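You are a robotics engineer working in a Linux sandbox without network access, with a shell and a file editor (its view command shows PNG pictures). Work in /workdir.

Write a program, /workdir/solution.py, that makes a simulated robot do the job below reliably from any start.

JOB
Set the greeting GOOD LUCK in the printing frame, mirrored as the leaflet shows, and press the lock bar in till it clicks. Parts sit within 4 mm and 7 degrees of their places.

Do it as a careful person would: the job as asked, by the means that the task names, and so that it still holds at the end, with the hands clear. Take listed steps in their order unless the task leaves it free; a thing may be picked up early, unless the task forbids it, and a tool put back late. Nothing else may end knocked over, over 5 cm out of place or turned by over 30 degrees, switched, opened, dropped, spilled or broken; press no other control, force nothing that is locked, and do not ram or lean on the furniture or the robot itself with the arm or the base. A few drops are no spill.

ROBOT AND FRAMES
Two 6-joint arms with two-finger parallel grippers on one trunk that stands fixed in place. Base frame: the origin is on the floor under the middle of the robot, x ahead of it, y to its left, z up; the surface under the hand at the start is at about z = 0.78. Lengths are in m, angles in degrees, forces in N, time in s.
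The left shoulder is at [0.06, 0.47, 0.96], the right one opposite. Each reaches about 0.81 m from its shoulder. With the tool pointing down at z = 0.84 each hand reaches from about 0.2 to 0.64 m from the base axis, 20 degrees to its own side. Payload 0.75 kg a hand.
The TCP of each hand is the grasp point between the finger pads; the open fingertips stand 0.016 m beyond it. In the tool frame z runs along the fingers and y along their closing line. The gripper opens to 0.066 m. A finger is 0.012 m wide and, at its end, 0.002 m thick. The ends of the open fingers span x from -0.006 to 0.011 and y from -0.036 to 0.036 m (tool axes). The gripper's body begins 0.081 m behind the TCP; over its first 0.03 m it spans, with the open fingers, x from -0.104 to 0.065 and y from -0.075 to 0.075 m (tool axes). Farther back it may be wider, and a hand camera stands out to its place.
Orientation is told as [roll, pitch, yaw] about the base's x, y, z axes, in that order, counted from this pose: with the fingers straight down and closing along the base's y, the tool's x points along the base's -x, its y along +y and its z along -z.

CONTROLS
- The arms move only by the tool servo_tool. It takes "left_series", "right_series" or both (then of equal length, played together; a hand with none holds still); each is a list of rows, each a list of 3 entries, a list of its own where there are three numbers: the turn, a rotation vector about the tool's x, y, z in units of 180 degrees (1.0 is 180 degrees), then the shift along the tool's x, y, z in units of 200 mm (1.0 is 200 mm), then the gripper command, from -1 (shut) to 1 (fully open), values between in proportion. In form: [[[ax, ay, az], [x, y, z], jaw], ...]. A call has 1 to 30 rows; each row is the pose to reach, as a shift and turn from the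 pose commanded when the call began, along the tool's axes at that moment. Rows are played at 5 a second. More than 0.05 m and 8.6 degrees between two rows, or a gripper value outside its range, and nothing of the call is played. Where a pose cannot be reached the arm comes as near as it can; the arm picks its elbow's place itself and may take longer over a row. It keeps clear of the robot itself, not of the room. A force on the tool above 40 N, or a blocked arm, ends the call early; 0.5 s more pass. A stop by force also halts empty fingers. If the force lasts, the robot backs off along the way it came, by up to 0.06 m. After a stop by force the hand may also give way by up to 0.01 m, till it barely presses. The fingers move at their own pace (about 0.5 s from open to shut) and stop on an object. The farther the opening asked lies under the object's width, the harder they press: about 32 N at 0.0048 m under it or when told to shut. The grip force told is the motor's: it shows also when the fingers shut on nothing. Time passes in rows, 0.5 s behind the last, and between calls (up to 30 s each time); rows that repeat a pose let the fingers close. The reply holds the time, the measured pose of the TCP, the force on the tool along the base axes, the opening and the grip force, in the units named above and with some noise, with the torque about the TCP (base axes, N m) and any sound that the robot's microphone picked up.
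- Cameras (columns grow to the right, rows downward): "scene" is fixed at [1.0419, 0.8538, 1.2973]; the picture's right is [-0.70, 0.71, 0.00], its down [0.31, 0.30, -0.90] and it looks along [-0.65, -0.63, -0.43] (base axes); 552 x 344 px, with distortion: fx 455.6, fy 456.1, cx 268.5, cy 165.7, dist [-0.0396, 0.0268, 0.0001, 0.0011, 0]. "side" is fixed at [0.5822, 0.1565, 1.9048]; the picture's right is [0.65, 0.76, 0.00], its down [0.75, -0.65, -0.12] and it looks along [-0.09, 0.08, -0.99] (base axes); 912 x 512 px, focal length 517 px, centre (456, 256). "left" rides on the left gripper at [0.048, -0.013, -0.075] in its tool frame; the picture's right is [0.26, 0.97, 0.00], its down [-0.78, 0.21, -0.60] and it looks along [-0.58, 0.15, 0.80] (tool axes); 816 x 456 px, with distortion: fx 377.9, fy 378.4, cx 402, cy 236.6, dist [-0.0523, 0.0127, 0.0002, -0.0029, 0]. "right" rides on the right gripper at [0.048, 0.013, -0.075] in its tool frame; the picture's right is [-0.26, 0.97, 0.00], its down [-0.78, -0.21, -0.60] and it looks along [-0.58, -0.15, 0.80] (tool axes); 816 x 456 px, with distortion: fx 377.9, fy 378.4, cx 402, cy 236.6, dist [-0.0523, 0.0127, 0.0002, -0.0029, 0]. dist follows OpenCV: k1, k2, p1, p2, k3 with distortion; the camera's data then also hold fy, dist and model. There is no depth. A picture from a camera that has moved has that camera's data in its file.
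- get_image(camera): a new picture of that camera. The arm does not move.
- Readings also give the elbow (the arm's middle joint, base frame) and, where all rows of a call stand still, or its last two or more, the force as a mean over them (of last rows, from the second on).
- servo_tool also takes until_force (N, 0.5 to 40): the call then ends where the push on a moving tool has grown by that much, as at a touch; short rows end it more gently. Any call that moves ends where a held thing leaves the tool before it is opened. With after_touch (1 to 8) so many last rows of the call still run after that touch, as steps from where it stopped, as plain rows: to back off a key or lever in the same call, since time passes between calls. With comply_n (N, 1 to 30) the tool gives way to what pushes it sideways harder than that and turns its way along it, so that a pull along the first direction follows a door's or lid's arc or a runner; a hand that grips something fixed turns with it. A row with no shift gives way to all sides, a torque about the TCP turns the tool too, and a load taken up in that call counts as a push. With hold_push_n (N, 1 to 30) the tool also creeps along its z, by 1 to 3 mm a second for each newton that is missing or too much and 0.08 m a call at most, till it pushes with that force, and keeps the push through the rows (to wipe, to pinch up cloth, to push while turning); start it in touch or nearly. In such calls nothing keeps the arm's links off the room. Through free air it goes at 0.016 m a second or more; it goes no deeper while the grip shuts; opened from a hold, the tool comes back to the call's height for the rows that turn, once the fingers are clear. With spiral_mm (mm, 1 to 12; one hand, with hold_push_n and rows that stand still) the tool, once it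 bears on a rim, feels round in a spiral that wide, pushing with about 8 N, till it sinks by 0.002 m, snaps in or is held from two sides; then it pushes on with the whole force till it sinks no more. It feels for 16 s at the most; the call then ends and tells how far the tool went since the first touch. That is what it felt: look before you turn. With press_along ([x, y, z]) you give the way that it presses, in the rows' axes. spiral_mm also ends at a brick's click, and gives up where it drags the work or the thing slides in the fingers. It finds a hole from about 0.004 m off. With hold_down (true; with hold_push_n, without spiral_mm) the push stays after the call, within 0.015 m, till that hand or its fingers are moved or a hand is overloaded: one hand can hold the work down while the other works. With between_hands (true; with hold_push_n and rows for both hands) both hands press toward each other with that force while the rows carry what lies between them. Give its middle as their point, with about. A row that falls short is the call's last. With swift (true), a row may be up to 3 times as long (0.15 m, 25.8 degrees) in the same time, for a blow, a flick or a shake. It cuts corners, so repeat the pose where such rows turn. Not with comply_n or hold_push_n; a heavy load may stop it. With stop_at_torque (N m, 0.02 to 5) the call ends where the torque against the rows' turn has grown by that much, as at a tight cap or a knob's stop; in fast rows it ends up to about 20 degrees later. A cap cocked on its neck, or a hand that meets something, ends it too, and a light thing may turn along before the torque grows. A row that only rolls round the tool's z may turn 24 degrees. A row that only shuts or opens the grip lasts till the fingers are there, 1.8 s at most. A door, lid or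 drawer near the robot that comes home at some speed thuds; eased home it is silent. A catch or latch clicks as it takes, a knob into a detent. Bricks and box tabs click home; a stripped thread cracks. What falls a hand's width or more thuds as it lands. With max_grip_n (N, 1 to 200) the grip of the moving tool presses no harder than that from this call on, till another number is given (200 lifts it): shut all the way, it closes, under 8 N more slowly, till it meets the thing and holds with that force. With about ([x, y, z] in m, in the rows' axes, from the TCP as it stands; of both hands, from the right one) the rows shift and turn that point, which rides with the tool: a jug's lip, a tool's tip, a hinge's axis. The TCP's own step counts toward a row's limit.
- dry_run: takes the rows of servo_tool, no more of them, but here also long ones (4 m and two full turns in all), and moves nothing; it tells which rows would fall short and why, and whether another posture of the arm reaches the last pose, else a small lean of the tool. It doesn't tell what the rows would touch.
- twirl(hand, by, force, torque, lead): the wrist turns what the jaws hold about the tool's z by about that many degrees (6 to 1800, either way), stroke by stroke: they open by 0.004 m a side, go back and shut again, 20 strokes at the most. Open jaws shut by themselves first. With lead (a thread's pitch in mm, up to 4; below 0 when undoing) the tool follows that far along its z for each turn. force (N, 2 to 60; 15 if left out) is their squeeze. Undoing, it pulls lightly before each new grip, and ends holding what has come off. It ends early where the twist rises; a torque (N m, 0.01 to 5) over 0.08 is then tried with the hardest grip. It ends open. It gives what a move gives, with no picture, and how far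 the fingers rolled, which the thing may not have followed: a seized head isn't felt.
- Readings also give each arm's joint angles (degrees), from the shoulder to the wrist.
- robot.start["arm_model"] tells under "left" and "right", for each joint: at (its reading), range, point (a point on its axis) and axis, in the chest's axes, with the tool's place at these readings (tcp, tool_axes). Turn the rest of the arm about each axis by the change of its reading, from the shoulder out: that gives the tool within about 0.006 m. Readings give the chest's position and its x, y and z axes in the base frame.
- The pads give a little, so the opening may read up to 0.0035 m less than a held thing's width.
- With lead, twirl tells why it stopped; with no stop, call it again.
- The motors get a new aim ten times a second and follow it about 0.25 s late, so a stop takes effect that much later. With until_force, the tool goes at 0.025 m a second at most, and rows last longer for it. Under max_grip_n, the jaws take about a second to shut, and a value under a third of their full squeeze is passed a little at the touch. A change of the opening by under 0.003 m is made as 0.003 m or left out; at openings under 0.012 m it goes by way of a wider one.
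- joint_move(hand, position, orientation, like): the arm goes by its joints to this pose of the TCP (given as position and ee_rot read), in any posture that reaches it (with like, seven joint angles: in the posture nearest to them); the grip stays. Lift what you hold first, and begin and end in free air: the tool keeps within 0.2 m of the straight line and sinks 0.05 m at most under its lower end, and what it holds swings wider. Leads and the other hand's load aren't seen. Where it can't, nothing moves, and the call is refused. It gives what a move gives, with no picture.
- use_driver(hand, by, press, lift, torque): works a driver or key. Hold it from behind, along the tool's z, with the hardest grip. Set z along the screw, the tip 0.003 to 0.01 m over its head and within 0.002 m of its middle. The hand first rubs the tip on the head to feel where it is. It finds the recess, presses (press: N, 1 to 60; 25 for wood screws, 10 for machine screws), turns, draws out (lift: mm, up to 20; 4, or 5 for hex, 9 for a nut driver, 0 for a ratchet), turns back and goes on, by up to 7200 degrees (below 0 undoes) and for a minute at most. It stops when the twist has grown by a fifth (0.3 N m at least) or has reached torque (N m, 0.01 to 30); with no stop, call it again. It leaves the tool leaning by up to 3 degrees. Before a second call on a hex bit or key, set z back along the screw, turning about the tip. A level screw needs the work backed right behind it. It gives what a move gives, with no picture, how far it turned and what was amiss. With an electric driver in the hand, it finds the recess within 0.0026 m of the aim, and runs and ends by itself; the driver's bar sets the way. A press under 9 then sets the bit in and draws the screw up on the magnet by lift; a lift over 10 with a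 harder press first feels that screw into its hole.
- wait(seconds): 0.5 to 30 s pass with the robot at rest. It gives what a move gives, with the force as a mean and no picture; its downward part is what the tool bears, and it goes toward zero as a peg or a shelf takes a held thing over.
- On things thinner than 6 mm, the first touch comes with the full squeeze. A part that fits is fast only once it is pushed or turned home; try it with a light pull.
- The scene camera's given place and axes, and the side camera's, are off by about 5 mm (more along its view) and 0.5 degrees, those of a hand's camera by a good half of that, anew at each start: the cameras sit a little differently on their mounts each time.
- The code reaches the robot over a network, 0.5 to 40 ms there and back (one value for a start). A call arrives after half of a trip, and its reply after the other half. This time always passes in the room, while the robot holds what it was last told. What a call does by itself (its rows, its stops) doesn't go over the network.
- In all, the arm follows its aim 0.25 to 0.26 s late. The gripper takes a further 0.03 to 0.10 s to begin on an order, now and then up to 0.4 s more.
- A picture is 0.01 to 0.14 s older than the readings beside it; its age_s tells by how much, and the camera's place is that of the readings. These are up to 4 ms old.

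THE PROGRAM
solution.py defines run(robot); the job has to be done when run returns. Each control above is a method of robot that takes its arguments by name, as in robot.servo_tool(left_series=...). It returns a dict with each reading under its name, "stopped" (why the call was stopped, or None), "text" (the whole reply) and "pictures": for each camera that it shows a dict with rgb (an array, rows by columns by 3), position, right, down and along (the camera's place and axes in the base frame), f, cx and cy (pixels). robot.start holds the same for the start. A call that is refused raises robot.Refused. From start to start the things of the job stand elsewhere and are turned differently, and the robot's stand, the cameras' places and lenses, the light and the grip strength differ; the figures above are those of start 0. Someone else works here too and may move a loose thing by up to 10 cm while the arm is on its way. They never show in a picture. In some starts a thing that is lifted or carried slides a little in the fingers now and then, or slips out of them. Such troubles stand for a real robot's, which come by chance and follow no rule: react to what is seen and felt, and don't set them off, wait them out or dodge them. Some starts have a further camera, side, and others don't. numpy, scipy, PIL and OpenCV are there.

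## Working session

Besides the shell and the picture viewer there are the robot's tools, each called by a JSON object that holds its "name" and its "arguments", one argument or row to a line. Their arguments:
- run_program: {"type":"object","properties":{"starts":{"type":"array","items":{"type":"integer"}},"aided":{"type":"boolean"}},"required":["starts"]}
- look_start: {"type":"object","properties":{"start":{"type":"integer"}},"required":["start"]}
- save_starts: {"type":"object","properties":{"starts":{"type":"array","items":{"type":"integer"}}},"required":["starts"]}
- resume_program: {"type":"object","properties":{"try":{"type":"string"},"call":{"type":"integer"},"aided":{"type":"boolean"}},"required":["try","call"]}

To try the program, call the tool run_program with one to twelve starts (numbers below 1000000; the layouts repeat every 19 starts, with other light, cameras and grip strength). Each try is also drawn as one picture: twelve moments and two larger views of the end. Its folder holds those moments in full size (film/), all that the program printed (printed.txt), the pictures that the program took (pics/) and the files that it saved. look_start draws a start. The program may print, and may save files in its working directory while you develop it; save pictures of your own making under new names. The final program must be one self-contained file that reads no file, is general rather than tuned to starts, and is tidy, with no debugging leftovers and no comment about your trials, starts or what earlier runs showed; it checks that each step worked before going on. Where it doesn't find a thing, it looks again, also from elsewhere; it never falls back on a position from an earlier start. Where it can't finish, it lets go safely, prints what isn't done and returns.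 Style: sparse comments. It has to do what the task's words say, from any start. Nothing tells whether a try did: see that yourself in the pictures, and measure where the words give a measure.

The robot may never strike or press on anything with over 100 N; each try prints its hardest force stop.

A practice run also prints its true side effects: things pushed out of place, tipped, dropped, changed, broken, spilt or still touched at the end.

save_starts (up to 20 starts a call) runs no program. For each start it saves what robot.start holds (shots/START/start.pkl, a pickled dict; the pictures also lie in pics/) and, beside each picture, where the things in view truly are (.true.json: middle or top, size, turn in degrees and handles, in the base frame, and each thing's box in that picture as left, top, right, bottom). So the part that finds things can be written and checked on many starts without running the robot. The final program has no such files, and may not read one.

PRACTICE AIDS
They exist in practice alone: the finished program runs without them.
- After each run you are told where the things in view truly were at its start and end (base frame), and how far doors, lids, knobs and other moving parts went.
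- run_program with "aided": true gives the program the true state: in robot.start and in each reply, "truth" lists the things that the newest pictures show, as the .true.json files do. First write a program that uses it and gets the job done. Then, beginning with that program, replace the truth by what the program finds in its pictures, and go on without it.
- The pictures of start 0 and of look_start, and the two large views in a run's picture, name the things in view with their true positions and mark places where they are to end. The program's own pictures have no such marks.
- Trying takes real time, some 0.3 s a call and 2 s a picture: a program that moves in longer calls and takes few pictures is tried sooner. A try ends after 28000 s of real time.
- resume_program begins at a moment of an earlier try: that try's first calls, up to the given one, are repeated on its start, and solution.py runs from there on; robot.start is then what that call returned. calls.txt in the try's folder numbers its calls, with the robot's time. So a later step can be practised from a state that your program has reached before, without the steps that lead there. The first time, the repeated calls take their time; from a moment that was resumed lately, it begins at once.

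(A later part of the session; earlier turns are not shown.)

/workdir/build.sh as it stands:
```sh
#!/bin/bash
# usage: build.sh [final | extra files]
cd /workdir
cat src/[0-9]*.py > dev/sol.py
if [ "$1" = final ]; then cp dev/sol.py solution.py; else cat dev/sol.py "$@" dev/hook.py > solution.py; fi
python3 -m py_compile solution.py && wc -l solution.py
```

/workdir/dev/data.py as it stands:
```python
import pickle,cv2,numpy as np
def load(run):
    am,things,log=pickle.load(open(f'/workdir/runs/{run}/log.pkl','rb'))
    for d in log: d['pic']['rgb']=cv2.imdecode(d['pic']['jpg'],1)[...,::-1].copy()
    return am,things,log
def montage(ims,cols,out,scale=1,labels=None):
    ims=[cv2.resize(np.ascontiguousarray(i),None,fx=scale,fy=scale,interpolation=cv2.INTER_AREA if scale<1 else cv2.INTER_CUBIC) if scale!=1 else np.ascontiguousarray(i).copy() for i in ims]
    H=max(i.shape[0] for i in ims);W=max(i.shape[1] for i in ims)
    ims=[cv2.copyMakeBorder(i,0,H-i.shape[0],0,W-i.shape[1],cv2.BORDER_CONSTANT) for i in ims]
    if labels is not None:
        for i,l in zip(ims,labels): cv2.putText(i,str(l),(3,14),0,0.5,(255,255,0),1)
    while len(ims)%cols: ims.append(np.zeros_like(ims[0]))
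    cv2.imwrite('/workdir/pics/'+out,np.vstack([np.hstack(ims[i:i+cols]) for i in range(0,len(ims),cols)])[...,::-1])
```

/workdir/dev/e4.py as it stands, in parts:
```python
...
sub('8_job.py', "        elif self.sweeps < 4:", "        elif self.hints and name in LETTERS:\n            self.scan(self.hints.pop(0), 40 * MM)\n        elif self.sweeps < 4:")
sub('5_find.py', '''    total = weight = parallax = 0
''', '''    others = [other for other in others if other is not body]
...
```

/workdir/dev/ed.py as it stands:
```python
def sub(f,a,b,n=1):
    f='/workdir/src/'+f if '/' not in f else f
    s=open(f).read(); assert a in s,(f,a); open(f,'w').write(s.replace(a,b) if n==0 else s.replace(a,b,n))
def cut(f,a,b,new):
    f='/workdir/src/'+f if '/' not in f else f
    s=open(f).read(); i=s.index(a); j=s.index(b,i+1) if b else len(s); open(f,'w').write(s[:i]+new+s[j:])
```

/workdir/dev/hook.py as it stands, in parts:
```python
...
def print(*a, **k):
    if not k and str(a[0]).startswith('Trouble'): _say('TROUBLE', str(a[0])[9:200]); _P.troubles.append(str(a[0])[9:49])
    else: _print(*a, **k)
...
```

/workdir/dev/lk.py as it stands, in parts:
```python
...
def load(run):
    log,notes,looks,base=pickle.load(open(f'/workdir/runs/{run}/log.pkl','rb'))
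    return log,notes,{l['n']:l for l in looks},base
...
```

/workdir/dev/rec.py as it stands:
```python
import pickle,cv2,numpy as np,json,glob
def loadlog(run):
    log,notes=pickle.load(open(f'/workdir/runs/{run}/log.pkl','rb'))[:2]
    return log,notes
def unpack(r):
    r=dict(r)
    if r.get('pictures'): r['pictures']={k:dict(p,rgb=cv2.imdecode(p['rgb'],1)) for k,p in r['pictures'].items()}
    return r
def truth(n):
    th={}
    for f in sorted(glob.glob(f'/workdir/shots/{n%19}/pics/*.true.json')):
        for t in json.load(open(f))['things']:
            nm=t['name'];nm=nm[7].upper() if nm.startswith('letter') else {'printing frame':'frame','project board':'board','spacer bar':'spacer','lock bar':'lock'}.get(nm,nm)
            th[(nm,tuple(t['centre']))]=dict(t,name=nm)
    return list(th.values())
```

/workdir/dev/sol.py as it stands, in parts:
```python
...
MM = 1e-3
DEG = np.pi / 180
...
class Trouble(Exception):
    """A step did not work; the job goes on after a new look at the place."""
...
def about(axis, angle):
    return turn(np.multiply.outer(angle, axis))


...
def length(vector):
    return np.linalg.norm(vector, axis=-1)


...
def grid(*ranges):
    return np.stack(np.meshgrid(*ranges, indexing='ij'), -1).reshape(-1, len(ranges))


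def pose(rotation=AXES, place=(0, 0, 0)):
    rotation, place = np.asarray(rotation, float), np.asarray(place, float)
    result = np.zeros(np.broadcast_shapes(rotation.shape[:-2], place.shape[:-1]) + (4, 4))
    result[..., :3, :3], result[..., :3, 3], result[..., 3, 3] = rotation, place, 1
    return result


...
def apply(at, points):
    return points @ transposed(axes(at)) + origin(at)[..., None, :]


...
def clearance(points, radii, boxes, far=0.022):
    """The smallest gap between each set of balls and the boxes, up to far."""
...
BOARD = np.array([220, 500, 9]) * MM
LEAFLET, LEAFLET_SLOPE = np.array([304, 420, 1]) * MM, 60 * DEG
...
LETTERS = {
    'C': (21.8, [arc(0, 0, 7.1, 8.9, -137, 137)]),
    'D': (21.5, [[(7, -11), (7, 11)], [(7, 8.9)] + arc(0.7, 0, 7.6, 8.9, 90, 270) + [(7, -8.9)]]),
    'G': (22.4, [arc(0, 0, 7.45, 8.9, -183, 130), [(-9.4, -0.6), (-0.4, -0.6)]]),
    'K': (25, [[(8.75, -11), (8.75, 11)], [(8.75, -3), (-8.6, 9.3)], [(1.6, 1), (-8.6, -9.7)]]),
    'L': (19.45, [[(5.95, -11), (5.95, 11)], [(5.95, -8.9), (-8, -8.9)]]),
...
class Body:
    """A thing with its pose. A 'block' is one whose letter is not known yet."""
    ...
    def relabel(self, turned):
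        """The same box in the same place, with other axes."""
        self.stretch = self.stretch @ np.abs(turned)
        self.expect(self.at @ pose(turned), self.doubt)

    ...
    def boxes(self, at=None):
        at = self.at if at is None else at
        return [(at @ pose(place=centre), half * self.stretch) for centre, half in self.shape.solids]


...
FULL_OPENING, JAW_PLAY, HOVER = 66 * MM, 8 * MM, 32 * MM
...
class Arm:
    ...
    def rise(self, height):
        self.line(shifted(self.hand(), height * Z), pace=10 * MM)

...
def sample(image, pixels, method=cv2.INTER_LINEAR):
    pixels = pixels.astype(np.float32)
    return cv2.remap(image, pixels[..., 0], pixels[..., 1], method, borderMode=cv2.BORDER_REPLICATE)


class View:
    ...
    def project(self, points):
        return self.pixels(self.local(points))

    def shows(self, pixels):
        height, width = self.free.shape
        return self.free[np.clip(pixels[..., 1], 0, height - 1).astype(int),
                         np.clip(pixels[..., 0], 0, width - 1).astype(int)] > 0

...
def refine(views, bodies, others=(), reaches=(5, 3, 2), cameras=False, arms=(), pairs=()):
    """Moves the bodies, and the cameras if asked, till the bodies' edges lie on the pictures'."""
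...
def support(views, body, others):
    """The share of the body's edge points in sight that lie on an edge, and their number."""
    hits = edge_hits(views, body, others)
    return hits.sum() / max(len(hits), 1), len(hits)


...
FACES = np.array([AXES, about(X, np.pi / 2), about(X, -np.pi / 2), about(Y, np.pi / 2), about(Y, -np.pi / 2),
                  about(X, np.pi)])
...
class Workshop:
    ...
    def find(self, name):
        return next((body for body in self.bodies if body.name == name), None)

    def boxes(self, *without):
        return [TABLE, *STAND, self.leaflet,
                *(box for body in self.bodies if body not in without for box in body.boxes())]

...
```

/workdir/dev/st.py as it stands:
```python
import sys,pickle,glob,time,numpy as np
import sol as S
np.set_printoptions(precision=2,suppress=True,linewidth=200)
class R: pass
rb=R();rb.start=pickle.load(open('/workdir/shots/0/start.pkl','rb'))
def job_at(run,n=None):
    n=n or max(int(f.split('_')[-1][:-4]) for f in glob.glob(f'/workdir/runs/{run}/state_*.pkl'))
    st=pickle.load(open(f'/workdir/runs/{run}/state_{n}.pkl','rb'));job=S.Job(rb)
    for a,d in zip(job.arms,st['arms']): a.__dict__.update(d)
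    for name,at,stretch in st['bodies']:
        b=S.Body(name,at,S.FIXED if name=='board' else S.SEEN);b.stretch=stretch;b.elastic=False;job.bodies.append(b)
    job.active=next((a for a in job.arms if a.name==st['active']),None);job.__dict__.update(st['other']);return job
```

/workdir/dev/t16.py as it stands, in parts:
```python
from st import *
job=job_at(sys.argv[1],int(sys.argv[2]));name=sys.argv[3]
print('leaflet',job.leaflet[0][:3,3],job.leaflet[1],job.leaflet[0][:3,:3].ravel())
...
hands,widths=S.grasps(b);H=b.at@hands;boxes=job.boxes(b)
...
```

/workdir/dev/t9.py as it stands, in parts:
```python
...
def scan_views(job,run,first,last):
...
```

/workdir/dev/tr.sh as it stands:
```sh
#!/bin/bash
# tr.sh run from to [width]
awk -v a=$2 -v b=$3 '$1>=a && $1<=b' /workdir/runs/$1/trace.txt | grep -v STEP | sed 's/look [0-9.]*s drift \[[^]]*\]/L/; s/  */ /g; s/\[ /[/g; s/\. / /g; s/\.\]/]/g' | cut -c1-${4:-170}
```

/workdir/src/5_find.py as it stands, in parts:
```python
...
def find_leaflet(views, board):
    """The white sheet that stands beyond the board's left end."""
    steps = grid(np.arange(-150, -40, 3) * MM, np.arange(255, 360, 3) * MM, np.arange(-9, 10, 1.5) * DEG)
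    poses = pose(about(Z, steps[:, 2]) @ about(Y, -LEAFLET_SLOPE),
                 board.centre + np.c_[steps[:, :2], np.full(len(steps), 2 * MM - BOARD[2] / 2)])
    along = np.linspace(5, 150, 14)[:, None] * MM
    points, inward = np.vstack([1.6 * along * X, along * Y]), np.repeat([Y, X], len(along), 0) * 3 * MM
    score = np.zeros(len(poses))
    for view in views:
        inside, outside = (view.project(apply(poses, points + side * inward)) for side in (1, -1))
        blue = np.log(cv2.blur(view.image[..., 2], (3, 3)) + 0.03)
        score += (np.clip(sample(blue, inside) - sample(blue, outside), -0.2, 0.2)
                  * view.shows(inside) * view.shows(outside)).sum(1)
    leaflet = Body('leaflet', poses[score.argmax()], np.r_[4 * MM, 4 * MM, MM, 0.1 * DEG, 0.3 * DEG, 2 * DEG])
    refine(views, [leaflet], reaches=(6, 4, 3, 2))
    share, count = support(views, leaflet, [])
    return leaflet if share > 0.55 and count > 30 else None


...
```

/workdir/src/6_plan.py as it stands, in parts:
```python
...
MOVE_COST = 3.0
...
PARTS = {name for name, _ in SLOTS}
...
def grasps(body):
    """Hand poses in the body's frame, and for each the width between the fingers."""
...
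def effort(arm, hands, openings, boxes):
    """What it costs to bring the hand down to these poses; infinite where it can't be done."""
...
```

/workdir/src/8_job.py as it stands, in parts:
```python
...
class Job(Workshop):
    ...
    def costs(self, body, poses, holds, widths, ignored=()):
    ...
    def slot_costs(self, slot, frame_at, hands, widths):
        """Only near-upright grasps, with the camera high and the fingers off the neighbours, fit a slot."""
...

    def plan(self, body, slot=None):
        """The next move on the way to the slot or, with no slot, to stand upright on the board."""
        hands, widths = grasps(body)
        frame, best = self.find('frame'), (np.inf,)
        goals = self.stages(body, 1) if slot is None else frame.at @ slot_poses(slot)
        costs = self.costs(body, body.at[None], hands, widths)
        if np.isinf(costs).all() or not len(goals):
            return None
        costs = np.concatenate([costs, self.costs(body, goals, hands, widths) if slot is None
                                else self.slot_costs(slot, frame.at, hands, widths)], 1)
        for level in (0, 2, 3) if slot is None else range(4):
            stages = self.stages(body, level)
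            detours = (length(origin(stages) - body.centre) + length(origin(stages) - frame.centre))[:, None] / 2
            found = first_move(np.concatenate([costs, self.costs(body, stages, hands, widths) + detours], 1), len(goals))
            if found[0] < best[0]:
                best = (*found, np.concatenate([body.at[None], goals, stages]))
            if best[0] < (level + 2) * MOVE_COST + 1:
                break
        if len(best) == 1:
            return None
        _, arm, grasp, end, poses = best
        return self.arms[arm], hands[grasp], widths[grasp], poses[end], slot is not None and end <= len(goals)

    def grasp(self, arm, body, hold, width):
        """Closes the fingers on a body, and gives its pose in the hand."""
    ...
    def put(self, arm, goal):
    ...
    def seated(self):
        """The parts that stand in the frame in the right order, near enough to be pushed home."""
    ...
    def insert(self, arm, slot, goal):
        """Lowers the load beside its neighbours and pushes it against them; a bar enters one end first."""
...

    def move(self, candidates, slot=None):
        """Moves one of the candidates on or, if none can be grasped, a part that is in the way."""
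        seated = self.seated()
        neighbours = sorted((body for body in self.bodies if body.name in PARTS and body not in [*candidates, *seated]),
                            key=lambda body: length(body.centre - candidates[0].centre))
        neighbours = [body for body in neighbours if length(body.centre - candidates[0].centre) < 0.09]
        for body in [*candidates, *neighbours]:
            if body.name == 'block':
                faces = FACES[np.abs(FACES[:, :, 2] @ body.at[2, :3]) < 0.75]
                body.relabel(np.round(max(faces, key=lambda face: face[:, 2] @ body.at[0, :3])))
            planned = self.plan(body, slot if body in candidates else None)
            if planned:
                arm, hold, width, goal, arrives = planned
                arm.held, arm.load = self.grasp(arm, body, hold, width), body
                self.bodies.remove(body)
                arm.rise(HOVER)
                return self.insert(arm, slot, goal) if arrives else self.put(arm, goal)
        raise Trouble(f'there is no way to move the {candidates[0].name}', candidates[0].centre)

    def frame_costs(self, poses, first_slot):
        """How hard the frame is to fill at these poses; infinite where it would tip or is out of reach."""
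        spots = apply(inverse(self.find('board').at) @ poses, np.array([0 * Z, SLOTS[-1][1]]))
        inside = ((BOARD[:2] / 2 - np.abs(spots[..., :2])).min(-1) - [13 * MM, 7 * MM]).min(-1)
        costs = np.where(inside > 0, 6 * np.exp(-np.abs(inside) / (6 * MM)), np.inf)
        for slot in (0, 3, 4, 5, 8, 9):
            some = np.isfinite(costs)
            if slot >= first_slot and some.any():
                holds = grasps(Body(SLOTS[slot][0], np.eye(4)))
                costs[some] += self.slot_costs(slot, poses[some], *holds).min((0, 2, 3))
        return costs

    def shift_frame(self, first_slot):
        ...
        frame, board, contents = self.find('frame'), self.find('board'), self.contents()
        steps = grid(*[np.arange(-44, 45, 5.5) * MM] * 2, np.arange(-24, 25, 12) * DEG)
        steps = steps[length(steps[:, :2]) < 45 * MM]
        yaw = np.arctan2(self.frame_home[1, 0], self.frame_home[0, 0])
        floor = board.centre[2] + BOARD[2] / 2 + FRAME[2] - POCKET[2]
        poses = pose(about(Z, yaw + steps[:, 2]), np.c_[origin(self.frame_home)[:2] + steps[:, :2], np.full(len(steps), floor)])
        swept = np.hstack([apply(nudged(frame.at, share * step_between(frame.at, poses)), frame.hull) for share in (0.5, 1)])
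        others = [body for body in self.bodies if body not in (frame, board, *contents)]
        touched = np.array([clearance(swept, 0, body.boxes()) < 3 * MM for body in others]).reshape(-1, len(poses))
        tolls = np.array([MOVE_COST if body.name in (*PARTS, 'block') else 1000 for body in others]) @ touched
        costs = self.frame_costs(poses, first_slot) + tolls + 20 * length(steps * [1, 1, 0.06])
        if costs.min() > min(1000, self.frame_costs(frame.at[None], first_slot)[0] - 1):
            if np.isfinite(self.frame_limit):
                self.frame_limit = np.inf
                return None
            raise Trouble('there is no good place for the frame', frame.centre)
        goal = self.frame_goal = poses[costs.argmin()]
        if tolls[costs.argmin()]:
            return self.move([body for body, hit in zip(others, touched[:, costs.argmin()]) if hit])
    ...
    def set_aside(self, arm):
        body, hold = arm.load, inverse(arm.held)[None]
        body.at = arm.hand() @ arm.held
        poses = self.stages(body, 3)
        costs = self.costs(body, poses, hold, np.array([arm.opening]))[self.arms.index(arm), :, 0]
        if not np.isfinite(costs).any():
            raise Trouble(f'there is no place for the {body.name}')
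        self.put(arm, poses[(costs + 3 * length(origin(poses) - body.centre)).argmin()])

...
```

View /workdir/pics/m.png

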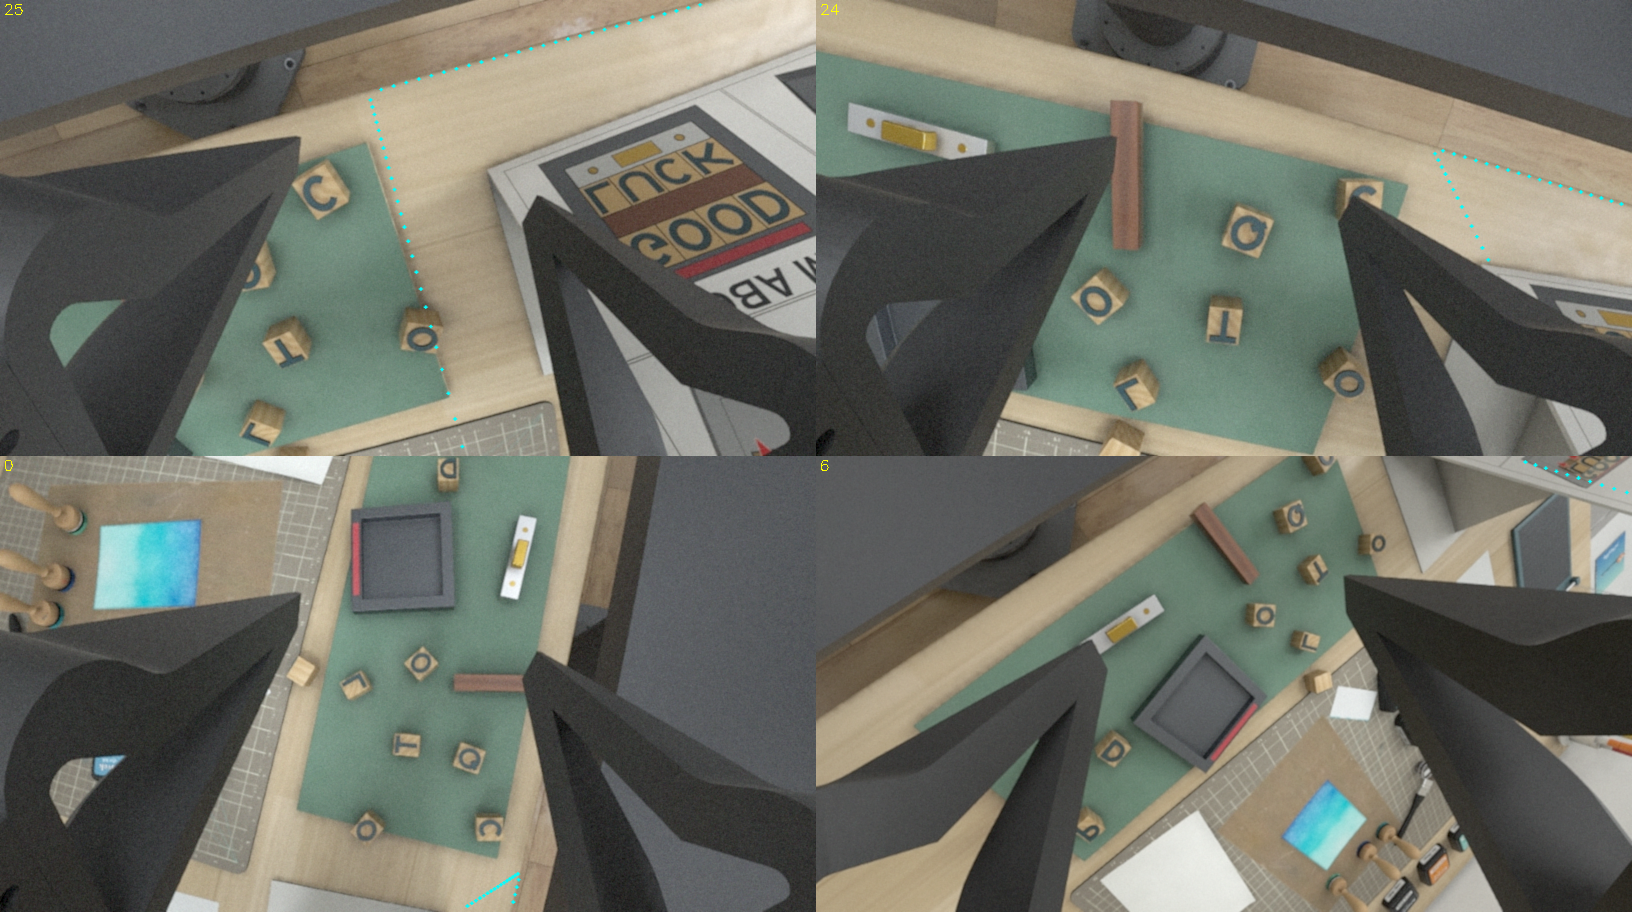

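```bash
cd /workdir/dev; export OMP_NUM_THREADS=1; python3 t16.py 018_start43 417 block | cut -c1-100 | head -40; grep -E "^ *(63|102|353|393) .*stock" ../runs/018_start43/trace.txt | cut -c1-500;  ./tr.sh 018_start43 332 353 200 | tail -12
```

```text
leaflet [0.43 0.44 0.92] [0.16 0.22 0.01] [ 0.5   0.02 -0.86 -0.01  1.    0.02  0.86  0.    0.5 ]
[[ 0.33 -0.95 -0.    0.58]
 [ 0.95  0.32  0.02  0.18]
 [-0.01 -0.01  1.    0.79]
 [ 0.    0.    0.    1.  ]]
left ax 0 lean 1 leeway [-4. -3.] leaf -46.1 cost inf
left ax 1 lean 1 leeway [-2. -1.] leaf -43.6 cost inf
left ax 0 lean 1 leeway [-0.  1.] leaf -41.3 cost inf
left ax 1 lean 1 leeway [-2. -1.] leaf -43.5 cost inf
left ax 1 lean 7 leeway [-5. -6.] leaf -36.3 cost inf
left ax 0 lean 8 leeway [7. 9.] leaf -48.1 cost inf
left ax 0 lean 8 leeway [1. 1.] leaf -46.3 cost inf
left ax 1 lean 8 leeway [0. 1.] leaf -48.0 cost inf
left ax 1 lean 8 leeway [0. 2.] leaf -48.2 cost inf
left ax 0 lean 16 leeway [3. 3.] leaf -38.2 cost inf
left ax 0 lean 16 leeway [13. 16.] leaf -37.6 cost inf
left ax 1 lean 16 leeway [1. 3.] leaf -41.7 cost inf
left ax 1 lean 16 leeway [1. 3.] leaf -42.2 cost inf
left ax 0 lean 23 leeway [18. 21.] leaf -41.4 cost inf
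left ax 0 lean 23 leeway [7. 6.] leaf -40.9 cost inf
left ax 1 lean 23 leeway [1. 3.] leaf -32.5 cost inf
left ax 1 lean 23 leeway [1. 3.] leaf -33.3 cost inf
left ax 0 lean 31 leeway [12. 12.] leaf -35.8 cost inf
left ax 0 lean 31 leeway [13. 17.] leaf -35.8 cost inf
left ax 1 lean 31 leeway [0. 3.] leaf -40.1 cost inf
left ax 1 lean 31 leeway [-0.  2.] leaf -41.3 cost inf
left ax 0 lean 38 leeway [1. 5.] leaf -44.4 cost inf
left ax 0 lean 38 leeway [1. 4.] leaf -44.4 cost inf
left ax 1 lean 38 leeway [-2.  1.] leaf -43.8 cost inf
left ax 1 lean 38 leeway [-1.  1.] leaf -45.3 cost inf
left ax 0 lean 46 leeway [-5. -4.] leaf -41.2 cost inf
left ax 0 lean 46 leeway [-5. -3.] leaf -41.2 cost inf
left ax 1 lean 46 leeway [-5. -1.] leaf -31.2 cost inf
left ax 1 lean 46 leeway [-4. -1.] leaf -32.2 cost inf
  63   128 stock 57s 26 @466,-48,200 board(446,-48,4 T0) frame(511,-87,14 T0) spacer(386,-7,17 T0) lock(350,-124,18 T90) T(451,105,20 T0) O(477,62,20 T0) O(401,-268,20 T0) Q(387,105,20 T0) K(516,41,20 T0) L(440,198,20 T0) U(540,117,20 T0) P(514,-261,20 T0) D(571,62,16 T30) block(579,176,13 T1) block(583,-276,13 T1)
 102   243 stock 13s 5 @540,117,120 board(446,-48,4 T0) frame(473,-109,14 T0) spacer(386,-7,17 T0) lock(350,-123,18 T90) T(450,104,20 T0) O(477,61,20 T0) O(401,-269,20 T0) Q(387,105,20 T0) K(516,40,20 T0) L(439,198,20 T0) P(515,-262,19 T0) D(571,62,15 T30) block(583,-276,13 T1) U(510,161,20 T0) block(579,176,12 T1)
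 393   794 stock 65s 18 @466,-48,250 board(446,-48,4 T0) frame(491,-102,14 T0) lock(350,-124,18 T90) T(451,105,20 T0) Q(386,105,20 T0) K(516,41,20 T0) P(515,-262,20 T0) G(532,-123,25 T0) O(523,-101,25 T0) O(515,-80,25 T0) D(506,-59,25 T0) spacer(500,-98,22 T0) L(492,-137,25 T0) U(483,-115,25 T0) block(579,176,13 T0)
 341 703 line 32 [0.3 -0.4 -1.4 -0 0.1 -0.1] F [0 0 -4]
 343 707 L | frame [1.4 1.5 0.1 0 -0 -0.1] s0.86/104 | held [-0.1 -0 -1.2 0.2 0.8 0.1] s0.81/80 | slot [-4.6 -4.2 36.7 0.2 -1 0.3]
 344 709 line 10 uv [0.5 1 -0.5 0.2 -0.3 0.1] F [-2 2 2]
 345 710 line 1 uv [1.1 -0.2 -1.6 -0.2 0 0.1] F [-4 8 -3]
 346 711 line 2 uv [-0.7 -0.1 0.3 0.1 -0.2 0.3] F [-2 4 -3]
 347 713 line 21 uv [-0.1 -0.1 -1.3 -0.1 0.1 0.2] F [1 -1 2]
 348 713 L | held [0.1 0 -0.1 0.1 0.1 -0.1] s0.93/69 | slot [-6.4 -3.2 5.1 0.1 -0 0.4]
 349 716 line 9 uv [-6.8 -3.4 -1.8 -0.3 0 0.7] F [0 -6 2]
 350 717 grip 28.7 -> 28.3 F 0
 351 718 line 32 uv [0.4 -0.8 -0.9 0 0 0 ] F [0 1 -4]
 352 719 grip 66.0 -> 66.0 F 0
 353 719 L | fr [0.3 6.7 0.6] | U [7 2.9 -0.1 -0.1 -0.1 0.5] s0.66/76 | slot [-6 -1.4 -0.1 0 -0.1 -0.1]
```

```bash
cd /workdir/dev; grep -n "JAW_PLAY\|width" ../src/[678]*.py | cut -c1-170; cat t9.py | head -40
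```

```text
../src/6_plan.py:34:    """Hand poses in the body's frame, and for each the width between the fingers."""
../src/6_plan.py:46:    hands, widths = [], []
../src/6_plan.py:47:    for (axis, point, width), side in itertools.product(holds, (-1, 1)):
../src/6_plan.py:53:        points, radii = hand_balls(width + JAW_PLAY)
../src/6_plan.py:56:        widths += [width] * len(turned)
../src/6_plan.py:57:    return np.concatenate(hands), np.array(widths)
../src/8_job.py:26:    def costs(self, body, poses, holds, widths, ignored=()):
../src/8_job.py:28:        costs = np.array([effort(arm, hands, widths + JAW_PLAY, self.boxes(body, *ignored)) for arm in self.arms])
../src/8_job.py:35:    def slot_costs(self, slot, frame_at, hands, widths):
../src/8_job.py:48:        costs[..., way, grasp] = [effort(arm, poses, widths[grasp] + JAW_PLAY, self.boxes(*self.bodies))
../src/8_job.py:54:        hands, widths = grasps(body)
../src/8_job.py:57:        costs = self.costs(body, body.at[None], hands, widths)
../src/8_job.py:60:        costs = np.concatenate([costs, self.costs(body, goals, hands, widths) if slot is None
../src/8_job.py:61:                                else self.slot_costs(slot, frame.at, hands, widths)], 1)
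../src/8_job.py:65:            found = first_move(np.concatenate([costs, self.costs(body, stages, hands, widths) + detours], 1), len(goals))
../src/8_job.py:73:        return self.arms[arm], hands[grasp], widths[grasp], poses[end], slot is not None and end <= len(goals)
../src/8_job.py:75:    def grasp(self, arm, body, hold, width):
../src/8_job.py:82:        if arm.room(goal[None], width + JAW_PLAY - 2 * MM, self.boxes(body))[0] < 0:
../src/8_job.py:84:        arm.jaw = width + JAW_PLAY
../src/8_job.py:89:        if not width - 6 * MM < arm.opening < width + 3.5 * MM or length(offset) > 5 * MM:
../src/8_job.py:94:    def let_go(self, arm, goal, play=JAW_PLAY):
../src/8_job.py:246:                arm, hold, width, goal, arrives = planned
../src/8_job.py:247:                arm.held, arm.load = self.grasp(arm, body, hold, width), body
../src/8_job.py:286:        holds, widths = grasps(frame)
../src/8_job.py:287:        costs = (self.costs(frame, frame.at[None], holds, widths) + self.costs(frame, goal[None], holds, widths, contents))[:, 0]
../src/8_job.py:292:        held = self.grasp(arm, frame, holds[best], widths[best])
../src/8_job.py:297:        arm.release(JAW_PLAY)
# stock on a recorded scan: t9.py run state first last middle-name radius [forget]
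from st import *
import lk
from rec import unpack
def scan_views(job,run,first,last):
    log,notes,looks,base=lk.load(run);V=[]
    for k,(n,kw,r) in enumerate(log):
        if first<=k+base<=last and 'refused' not in r:
            if n=='get_image':
                a=job.arms[kw['camera']=='right'];a.drift=np.eye(4);V.append(S.View(a,unpack(r)['pictures'][a.name]))
            else:
                for a in job.arms: a.read(r)
    return V
def show(job): print(' '.join('%s(%.0f,%.0f,%.0f T%.0f)' % (b.name, *(b.centre * 1000 - [0, 0, 780]), np.degrees(np.arccos(np.clip(b.at[2, 2], -1, 1)))) for b in job.bodies))
if __name__=='__main__':
  for forget in (0,1,2):
    job=job_at('015_start11',415);V=scan_views(job,'015_start11',392,404);f=job.find('frame');c=f.centre
    if forget: job.bodies=[b for b in job.bodies if b not in job.contents()+[f]*(forget>1)]
    t=time.time();job.take_stock(V,c,(.14,.14));print(len(V),time.time()-t);show(job);print([(b.name,(job.slot_error(b,k)*[1e3,1e3,1e3,57,57,57]).round(1)) for k,b in enumerate(job.seated())])
```

```bash
cd /workdir/dev; cat > e5.py <<'EOF'
from ed import *
sub('6_plan.py', '''    """Hand poses in the body's frame, and for each the width between the fingers."""''', '''    """Hand poses in the body's frame, and for each the opening to come with."""''')
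sub('6_plan.py', "hands, widths = [], []", "hands, openings = [], []")
sub('6_plan.py', '''        widths += [width] * len(turned)
    return np.concatenate(hands), np.array(widths)
''', '''        openings += [width + JAW_PLAY] * len(turned)
    return np.concatenate(hands), np.array(openings)


def makeshift_grasps(body):
    """The usual grasps with less play and, for a block, those across its corners."""
    hands, openings = grasps(body)
    skews = np.array([-30, -15, 15, 30, 45] if body.name in (*LETTERS, 'block') else []) * DEG
    skewed = (pose(about(body.at[2, :3], skews))[:, None] @ hands[np.abs(hands[:, :3, 1] @ body.at[2, :3]) < 0.7])
    skewed = skewed.reshape(-1, 4, 4)
    return (np.concatenate([hands, skewed]),
            np.r_[openings - JAW_PLAY / 2, 2 * np.abs(skewed[:, :3, 1]) @ body.half + JAW_PLAY])
''')
f='8_job.py'
sub(f, "def costs(self, body, poses, holds, widths, ignored=()):", "def costs(self, body, poses, holds, openings, ignored=()):")
sub(f, "effort(arm, hands, widths + JAW_PLAY, self.boxes(body, *ignored))", "effort(arm, hands, openings, self.boxes(body, *ignored))")
sub(f, "def slot_costs(self, slot, frame_at, hands, widths):", "def slot_costs(self, slot, frame_at, hands, openings):")
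sub(f, "widths[grasp] + JAW_PLAY, self.boxes(*self.bodies))\n                                    +", "openings[grasp], self.boxes(*self.bodies))\n                                  +")
sub(f, "    def plan(self, body, slot=None):", "    def plan(self, body, hands, openings, slot=None):")
sub(f, "        hands, widths = grasps(body)\n        frame, best", "        frame, best")
sub(f, "hands, widths)", "hands, openings)", 0)
sub(f, "hands[grasp], widths[grasp]", "hands[grasp], openings[grasp]")
sub(f, "def grasp(self, arm, body, hold, width):", "def grasp(self, arm, body, hold, opening):")
sub(f, "width + JAW_PLAY - 2 * MM", "opening - 2 * MM")
sub(f, "arm.jaw = width + JAW_PLAY", "arm.jaw = opening")
sub(f, "width - 6 * MM < arm.opening < width + 3.5 * MM", "0.38 * opening < arm.opening < opening - 3.5 * MM")
sub(f, "holds, widths = grasps(frame)", "holds, openings = grasps(frame)")
sub(f, "holds, widths", "holds, openings", 0)
sub(f, "widths[best]", "openings[best]")
sub(f, "hold, np.array([arm.opening]))", "hold, arm.opening + JAW_PLAY)")
cut(f, "    def move(self", "    def frame_costs(", '''    def in_the_way(self, body):
        """The loose parts that keep the fingers from a body."""
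        kept = [body, *self.seated()]
        near = sorted((other for other in self.bodies if other.name in (*PARTS, 'block') and other not in kept
                       and length(other.centre - body.centre) < 0.1), key=lambda other: length(other.centre - body.centre))
        for count in range(len(near) + 1):
            if np.isfinite(self.costs(body, body.at[None], *grasps(body), near[:count])).any():
                return near[:count][::-1]
        return []

    def move(self, candidates, slot=None):
        """Moves one of the candidates on or, if none can be grasped, a part that is in the way."""
        def bodies():
            yield from candidates
            yield from self.in_the_way(candidates[0])

        for choice in (grasps, makeshift_grasps):
            for body in bodies():
                if body.name == 'block':
                    faces = FACES[np.abs(FACES[:, :, 2] @ body.at[2, :3]) < 0.75]
                    body.relabel(np.round(max(faces, key=lambda face: face[:, 2] @ body.at[0, :3])))
                planned = self.plan(body, *choice(body), slot if body in candidates else None)
                if planned:
                    arm, hold, opening, goal, arrives = planned
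                    arm.held, arm.load = self.grasp(arm, body, hold, opening), body
                    self.bodies.remove(body)
                    arm.rise(HOVER)
                    return self.insert(arm, slot, goal) if arrives else self.put(arm, goal)
        raise Trouble(f'there is no way to move the {candidates[0].name}', candidates[0].centre)

''')
sub(f, '''        touched = np.array([clearance(swept, 0, body.boxes()) < 3 * MM for body in others]).reshape(-1, len(poses))
        tolls = np.array([MOVE_COST if body.name in (*PARTS, 'block') else 1000 for body in others]) @ touched
''', '''        loose = np.array([body.name in (*PARTS, 'block') for body in others])
        gaps = np.array([clearance(swept, 0, body.boxes()) for body in others]).reshape(-1, len(poses))
        touched = gaps < np.where(loose, 10 * MM, 3 * MM)[:, None]
        tolls = np.where(loose, MOVE_COST, 1000) @ touched
''')
EOF
python3 e5.py; cd ..; ./build.sh; cd dev; grep -n "width" ../src/8_job.py; cat > t24.py <<'EOF'
from st import *
job=job_at(sys.argv[1],int(sys.argv[2]));name=sys.argv[3];slot=int(sys.argv[4]) if len(sys.argv)>4 else None
b=[b for b in job.bodies if b.name==name and b not in job.seated()][0]
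print('way',[x.name for x in job.in_the_way(b)])
for ch in (S.grasps,S.makeshift_grasps):
    t=time.time();g=ch(b);c=job.costs(b,b.at[None],*g);r=job.plan(b,*g,slot)
    print(ch.__name__,len(g[0]),np.isfinite(c).sum(),c.min(),'%.1fs'%(time.time()-t),r and (r[0].name,r[1][:3,1],r[2],(b.at@r[1])[:3,2],r[3][:3,3],r[3][2,:3],r[4]))
EOF
export OMP_NUM_THREADS=1; python3 t24.py 018_start43 417 block; python3 t24.py 018_start41 166 spacer 4;  python3 t24.py 018_start47 100 O 2
```

```text
2153 solution.py
way []
grasps 288 0 inf 0.0s None
makeshift_grasps 1248 23 0.8144562956855086 4.5s ('left', array([-0.71, -0.71, -0.  ]), np.float64(0.03848386788756035), array([ 0.46,  0.21, -0.86]), array([0.4 , 0.17, 0.8 ]), array([0., 0., 1.]), False)
way []
grasps 192 0 inf 0.1s None
makeshift_grasps 192 17 0.9644260488318449 0.1s ('left', array([ 0., -1.,  0.]), np.float64(0.0198), array([-0.  ,  0.13, -0.99]), array([0.47, 0.06, 0.8 ]), array([0., 0., 1.]), np.True_)
way []
grasps 288 0 inf 0.0s None
makeshift_grasps 1248 22 0.7388338356378568 6.4s ('left', array([0.87, 0.5 , 0.  ]), np.float64(0.04056141503726267), array([-0.04,  0.61, -0.79]), array([0.37, 0.16, 0.8 ]), array([0., 0., 1.]), np.False_)
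```

```bash
cd /workdir/dev; cat > t25.py <<'EOF'
from t9 import *
import cv2,os
from sol import *
def cand(views,board,w):
    steps = grid(np.arange(-150, -40, 3) * MM, np.arange(255, 360, 3) * MM, np.arange(-9, 10, 1.5) * DEG)
    poses = pose(about(Z, steps[:, 2]) @ about(Y, -LEAFLET_SLOPE), board.centre + np.c_[steps[:, :2], np.full(len(steps), 2 * MM - BOARD[2] / 2)])
    along = np.linspace(5, 150, 14)[:, None] * MM
    points, inward = np.vstack([1.6 * along * X, along * Y]), np.repeat([Y, X], len(along), 0) * 3 * MM
    score = np.zeros((len(w),len(poses)))
    for view in views:
        inside, outside = (view.project(apply(poses, points + side * inward)) for side in (1, -1));ok=view.shows(inside) * view.shows(outside)
        for k,ww in enumerate(w):
            blue = np.log(cv2.blur(view.image, (3, 3)) + 0.03)@np.float32(ww)
            score[k] += (np.clip(sample(blue, inside) - sample(blue, outside), -0.2, 0.2) * ok).sum(1)
    out=[]
    for s in score:
        leaflet = Body('leaflet', poses[s.argmax()], np.r_[4 * MM, 4 * MM, MM, 0.1 * DEG, 0.3 * DEG, 2 * DEG])
        refine(views, [leaflet], reaches=(6, 4, 3, 2));out.append((leaflet,support(views,leaflet,[]),s.max()))
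    return out
for run in sys.argv[1:]:
    n=min(int(f.split('_')[-1][:-4]) for f in glob.glob(f'/workdir/runs/{run}/state_*.pkl'))
    job=job_at(run,n);V=scan_views(job,run,0,n);board=job.find('board');log=lk.load(run)[0]
    T=[t for c in log for t in c[2].get('truth',[]) if t['name']=='leaflet']
    s=run
    for vs in (V[:8],V):
        for b,(sh,c),m in cand(vs,board,[(0,0,1),(-1,0,1),(-1.5,0,2)]):
            ce=b.boxes()[0][0][:3,3];s+=' | %3.0f %.2f/%3d %2.0f'%(length(ce-T[0]['centre'])*1000 if T else -1,sh,c,m)
    print(s,flush=True)
EOF
export OMP_NUM_THREADS=1; (python3 t25.py 017_start{38,46,48,52,54,39} > o1.txt 2>&1 &); python3 t25.py 018_start{41,42,43,44,45,47}; sleep 10; cat o1.txt
```

```text
018_start41 |  19 0.88/ 86  8 |  20 0.95/ 86  4 |  20 0.95/ 86  9 |  19 0.89/129 12 |  20 0.96/129  7 |  20 0.96/129 13
018_start42 |  24 0.89/ 37  3 |  29 0.94/ 35  1 |  30 0.89/ 35  3 |  24 0.75/161 13 |  21 0.62/163  7 |  21 0.62/163 14
018_start43 |  19 0.81/218 14 |  19 0.79/220 10 |  19 0.81/218 17 |  19 0.77/307 22 |  20 0.58/312 16 |  19 0.77/307 25
018_start44 |  19 0.83/ 82  7 |  19 0.83/ 82  4 |  19 0.83/ 82  8 |  20 0.89/149 11 |  21 0.68/149  7 |  20 0.89/149 12
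018_start45 |  30 1.00/ 23  2 |  27 1.00/ 24  1 |  28 1.00/ 24  2 |  84 0.39/157  8 |  26 0.97/ 87  6 |  26 0.97/ 87  8
018_start47 |  28 1.00/ 21  2 |  35 0.13/ 53  1 |  39 1.00/ 23  2 |  96 0.52/116  6 |  24 0.86/ 97  5 |  24 0.79/ 97  8
017_start38 |  35 1.00/102  8 |  35 0.99/103  3 |  35 0.99/103  9 |  34 0.94/188 15 |  34 0.94/188  8 |  34 0.94/188 17
017_start46 |  24 0.98/208 16 |  24 0.98/208  9 |  24 0.98/208 17 |  24 0.98/286 23 |  24 0.98/287 15 |  24 0.98/287 26
017_start48 |  26 0.99/ 68  6 |  26 0.99/ 68  2 |  26 0.99/ 68  6 |  22 0.74/148 12 |  26 0.99/145  7 |  26 0.99/145 14
017_start52 |  20 0.92/118 10 |  20 0.92/118  5 |  20 0.92/118 11 |  20 0.96/194 18 |  20 0.96/194 11 |  19 0.84/204 20
017_start54 |  22 0.90/ 59  5 |  21 0.78/ 59  2 |  22 0.90/ 59  6 |  12 0.63/100  9 |  22 0.77/100  4 |  12 0.63/100  9
017_start39 |  17 0.88/ 85  8 |  17 0.88/ 85  5 |  17 0.88/ 85  9 |  17 0.86/145 13 |  17 0.86/145  8 |  17 0.86/145 15
```

```bash
cd /workdir/dev; cat > e6.py <<'EOF'
from ed import *
sub('5_find.py', '''        blue = np.log(cv2.blur(view.image[..., 2], (3, 3)) + 0.03)
        score += (np.clip(sample(blue, inside) - sample(blue, outside), -0.2, 0.2)''', '''        white = np.log(cv2.blur(view.image, (3, 3)) + 0.03) @ np.float32([-1.5, 0, 2])
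        score += (np.clip(sample(white, inside) - sample(white, outside), -0.2, 0.2)''')
EOF
python3 e6.py; ./tr.sh 018_start43 344 353 200 >/dev/null; grep -n -B14 -A6 "TROUBLE" ../runs/018_start44/trace.txt | grep -v "line\|STEP\|grip" | sed 's/look [0-9.]*s drift \[[^]]*\]/L/; s/  */ /g; s/\[ /[/g; s/\. / /g; s/\.\]/]/g' | cut -c1-260
```

```text
33- 109 260 L | fr [-1.2 0.3 0.2] | G [-1.3 -0.4 0.2 0.1 -0.2 -1 ] s0.98/93 | slot [-0 -0.7 0.2 0 -0.2 -1.3]
35- 109 260 plan 0.0s O left axis 1 lean 8 -> 8 [300.4 -39.6 799.5] -> [412.8 48 804.3] SLOT
36- 111 264 L | fr [5.4 0.2 -0.2] | O [-0.7 -0 0 0.1 0 -0.3] s0.99/80
41- 118 280 L | frame [-0 0.1 -0 -0 -0 -0.1] s0.93/127 | held [-0.2 -1 0.2 -0.3 0.1 -0.2] s0.84/69 | slot [-2.1 -2.5 36.4 -0.2 -0.2 0.5]
44- 121 284 L | held [0 0 0 0 0 0] s0.23/70 | slot [-4.1 -9 13.8 -1.3 -0.9 -0.1]
45: 121 284 TROUBLE the O has slipped in the fingers
46- 121 284 RECOVER [[408.9 17.3 793.8]]
48- 125 290 L | fr [3 -0.2 0.6] | held [0 0 0 0 0 0] s0.41/70
54- 131 297 L | O [0 -0 0 0 0 -0] s0.16/83
55: 131 297 TROUBLE the O is not where it was
56- 131 297 RECOVER [[408.9 17.3 793.8]
57- [382.4 107.1 799.5]]
59- 143 321 stock 25s 5 @382,107,120 board(392,56,4 T0) frame(409,18,13 T0) spacer(326,136,17 T0) lock(309,-201,17 T82) T(398,209,20 T0) D(465,121,19 T0) K(466,-106,19 T0) O(406,268,21 T0) Q(334,210,20 T0) P(457,-158,19 T0) U(418,148,20 T0) C(357,289,20 T0) L(
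60- 155 373 stock 18s 5 @409,17,120 board(392,56,4 T0) frame(409,18,13 T0) spacer(326,136,17 T0) lock(309,-201,17 T82) T(398,209,20 T0) D(465,121,19 T0) K(466,-106,19 T0) O(406,268,21 T0) Q(334,210,20 T0) P(457,-158,19 T0) U(418,148,20 T0) C(357,289,20 T0) L(2
--
240- 340 685 L | fr [0.9 3.4 -1.9] | K [-0.4 0.7 0.1 -0 -0 -2.3] s1.00/75 | slot [-0.9 -5.2 0.1 0 -0 -0.4]
242- 340 685 plan 1.0s lock right axis 0 lean 45 -> 38 [309.3 -201.2 797.2] -> [339.7 -123.1 794.4] stage
243- 342 692 L | lock [0.3 -0.3 -0.1 -0.4 -1.1 0.7] s0.78/113
250- 348 702 TEXT stopped in row 5 (right hand): the held thing left the tool; the commanded pose is now the measured one
251: 349 702 TROUBLE the right arm was stopped: stopped in row 5 (right hand): the held thing left the tool; the commanded pose is now the measured one
252- 349 702 RECOVER [[318.2 -190.5 831.2]]
255- 362 723 stock 14s 5 @318,-184,120 board(392,56,4 T0) frame(410,22,14 T0) T(399,209,20 T0) Q(334,210,20 T0) P(458,-158,19 T0) G(443,46,24 T0) O(420,53,24 T0) O(397,52,24 T0) D(374,50,24 T0) spacer(410,31,22 T0) L(446,11,24 T0) U(425,10,24 T0) C(402,9,24 T0
257- 362 723 plan 0.1s lock right axis 0 lean 7 -> 8 [299.8 -209.1 792 ] -> [411.6 -10.5 799.3] SLOT
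```

```bash
cd /workdir/dev; export OMP_NUM_THREADS=1; ./tr.sh 018_start44 111 131 200; python3 lk.py 018_start44 118 121 125 131
```

```text
 111 264 L | fr [5.4 0.2 -0.2] | O [-0.7 -0 0 0.1 0 -0.3] s0.99/80
 112 266 line 14 [0 -0.1 0.3 -0.1 -0 -0.1] F [1 -2 3]
 113 268 line 18 [0.1 0.2 0.8 -0 -0.1 0 ] F [1 -0 2]
 114 269 grip 0.0 -> 24.2 F 33
 115 270 line 32 [-0.9 -0.3 0.1 -0.1 0 -0.1] F [1 -1 -3]
 118 280 L | frame [-0 0.1 -0 -0 -0 -0.1] s0.93/127 | held [-0.2 -1 0.2 -0.3 0.1 -0.2] s0.84/69 | slot [-2.1 -2.5 36.4 -0.2 -0.2 0.5]
 119 282 line 9 uv [1 0 -0.2 -0 -0.2 -0.2] F [2 -1 2]
 120 284 line 26 uv [-1 -6.8 12.5 -1.1 -0.8 -0.5] F [-2 -0 15]
 121 284 L | held [0 0 0 0 0 0] s0.23/70 | slot [-4.1 -9 13.8 -1.3 -0.9 -0.1]
 121 284 TROUBLE the O has slipped in the fingers
 121 284 RECOVER [[408.9 17.3 793.8]]
 122 287 line 50 uv [-0.2 0.1 0 0.1 -0.1 -0.2] F [0 0 -3]
 125 290 L | fr [3 -0.2 0.6] | held [0 0 0 0 0 0] s0.41/70
 126 292 line 20 [0.6 0.4 -0.6 0 -0.2 0 ] F [0 -1 2]
 127 293 line 7 [-0.3 0.8 -0.8 0 -0.1 0 ] F [2 -2 2]
 128 294 grip 33.7 -> 34.1 F 0
 129 296 line 32 [0.9 0.3 -0.3 -0.1 -0.2 -0.2] F [-1 -1 -5]
 130 297 grip 66.0 -> 66.0 F 0
 131 297 L | O [0 -0 0 0 0 -0] s0.16/83
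 131 297 TROUBLE the O is not where it was
 131 297 RECOVER [[408.9 17.3 793.8]
118 letter o block 1 -174.0 [3.5 4.  1.4]
121 letter o block 30 -174.0 [6.9 4.7 4. ]
125 letter o block 31 -179.0 [1.3 3.5 4.6]
```

View /workdir/pics/m.png

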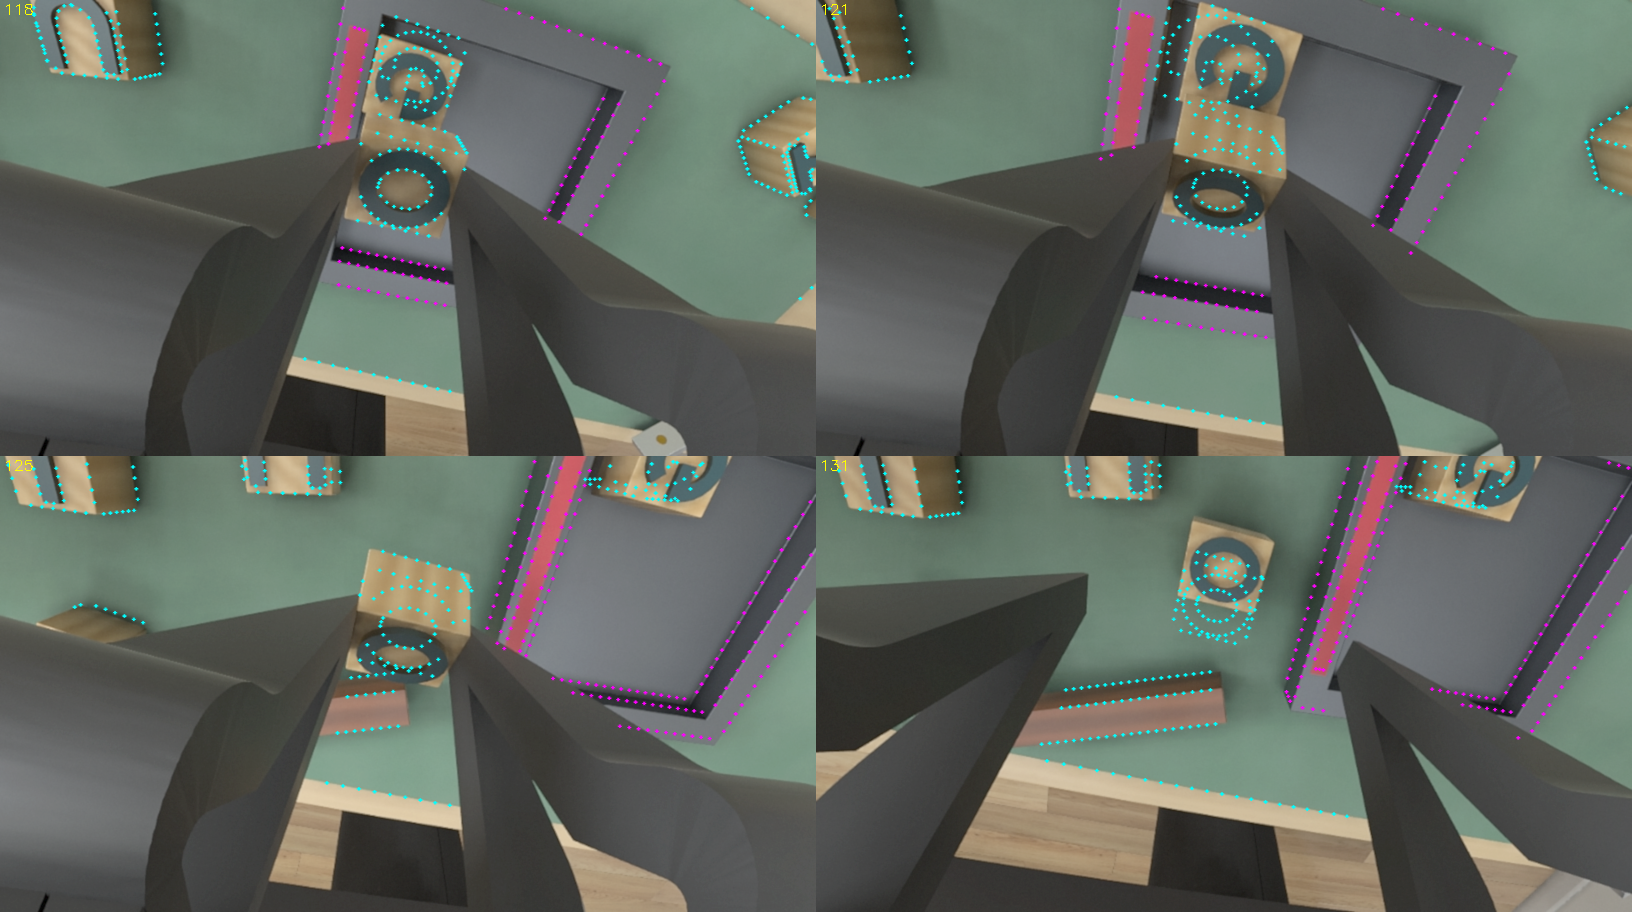

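```bash
cd /workdir/dev; export OMP_NUM_THREADS=1; ./tr.sh 018_start44 92 110 170 | grep -v grip; python3 lk.py 018_start44 100 103 109 111 2>&1 | tail -4
```

```text
 92 230 L | G [-0 1.2 0.2 0.1 0 1.5] s0.90/78
 92 230 plan 0.0s G left axis 1 lean 7 -> 8 [311.4 18 799.7] -> [441 49.9 804.3] SLOT
 95 241 L | fr [0.9 0.6 0.2] | G [1 0.4 -0.2 -0.1 -0 -0.3] s0.97/89
 96 243 line 14 [0.2 -0.3 0.1 0.1 0 0.1] F [1 -1 2]
 97 245 line 18 [0.1 0.3 -0.1 0.3 0.1 0.1] F [0 -0 2]
 99 247 line 32 [0.4 -0.9 -0.3 -0 0 0 ] F [0 0 -4]
 101 251 L | frame [-0.5 -1 0 -0 -0 0.1] s0.91/116 | held [-1.5 -0.8 0.4 -1 -0.4 -0.8] s0.86/76 | slot [1 -3.8 36.7 0.8 -0.4 0.9]
 102 253 line 10 uv [0.8 0.1 -0.1 0 0 -0 ] F [7 -11 -1]
 103 255 line 25 uv [-0.4 -0.4 0.2 -0.1 0 0.1] F [0 -1 3]
 104 255 L | fr [-4.5 0.2 -0.1] | held [0.1 -0.1 -0.2 0.2 -0.5 -0.4] s0.87/76 | slot [1.3 -3.4 2.1 -0.4 -0.5 0.4]
 105 256 line 5 uv [-1 -1 0.6 -0.1 -0 0 ] F [8 -12 -3]
 107 259 line 32 uv [0.8 0.1 -0.3 0.2 0 -0.2] F [1 -1 -4]
 109 260 L | fr [-1.2 0.3 0.2] | G [-1.3 -0.4 0.2 0.1 -0.2 -1 ] s0.98/93 | slot [-0 -0.7 0.2 0 -0.2 -1.3]
 109 260 plan 0.0s O left axis 1 lean 8 -> 8 [300.4 -39.6 799.5] -> [412.8 48 804.3] SLOT
  File "/workdir/dev/lk.py", line 27, in <module>
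    l=looks[n];ims.append(draw(view(log,base,l),bodies(l['after']+([l['load']] if l['load'] else []))))
      ~~~~~^^^
KeyError: 100
```

```bash
cd /workdir/dev; export OMP_NUM_THREADS=1; python3 lk.py 018_start44 101 104 109 111 2>&1 | tail -4
```

```text
101 letter g block 1 6.0 [2.5 4.  2.1]
104 letter g block 2 5.0 [2.7 3.7 1.6]
```

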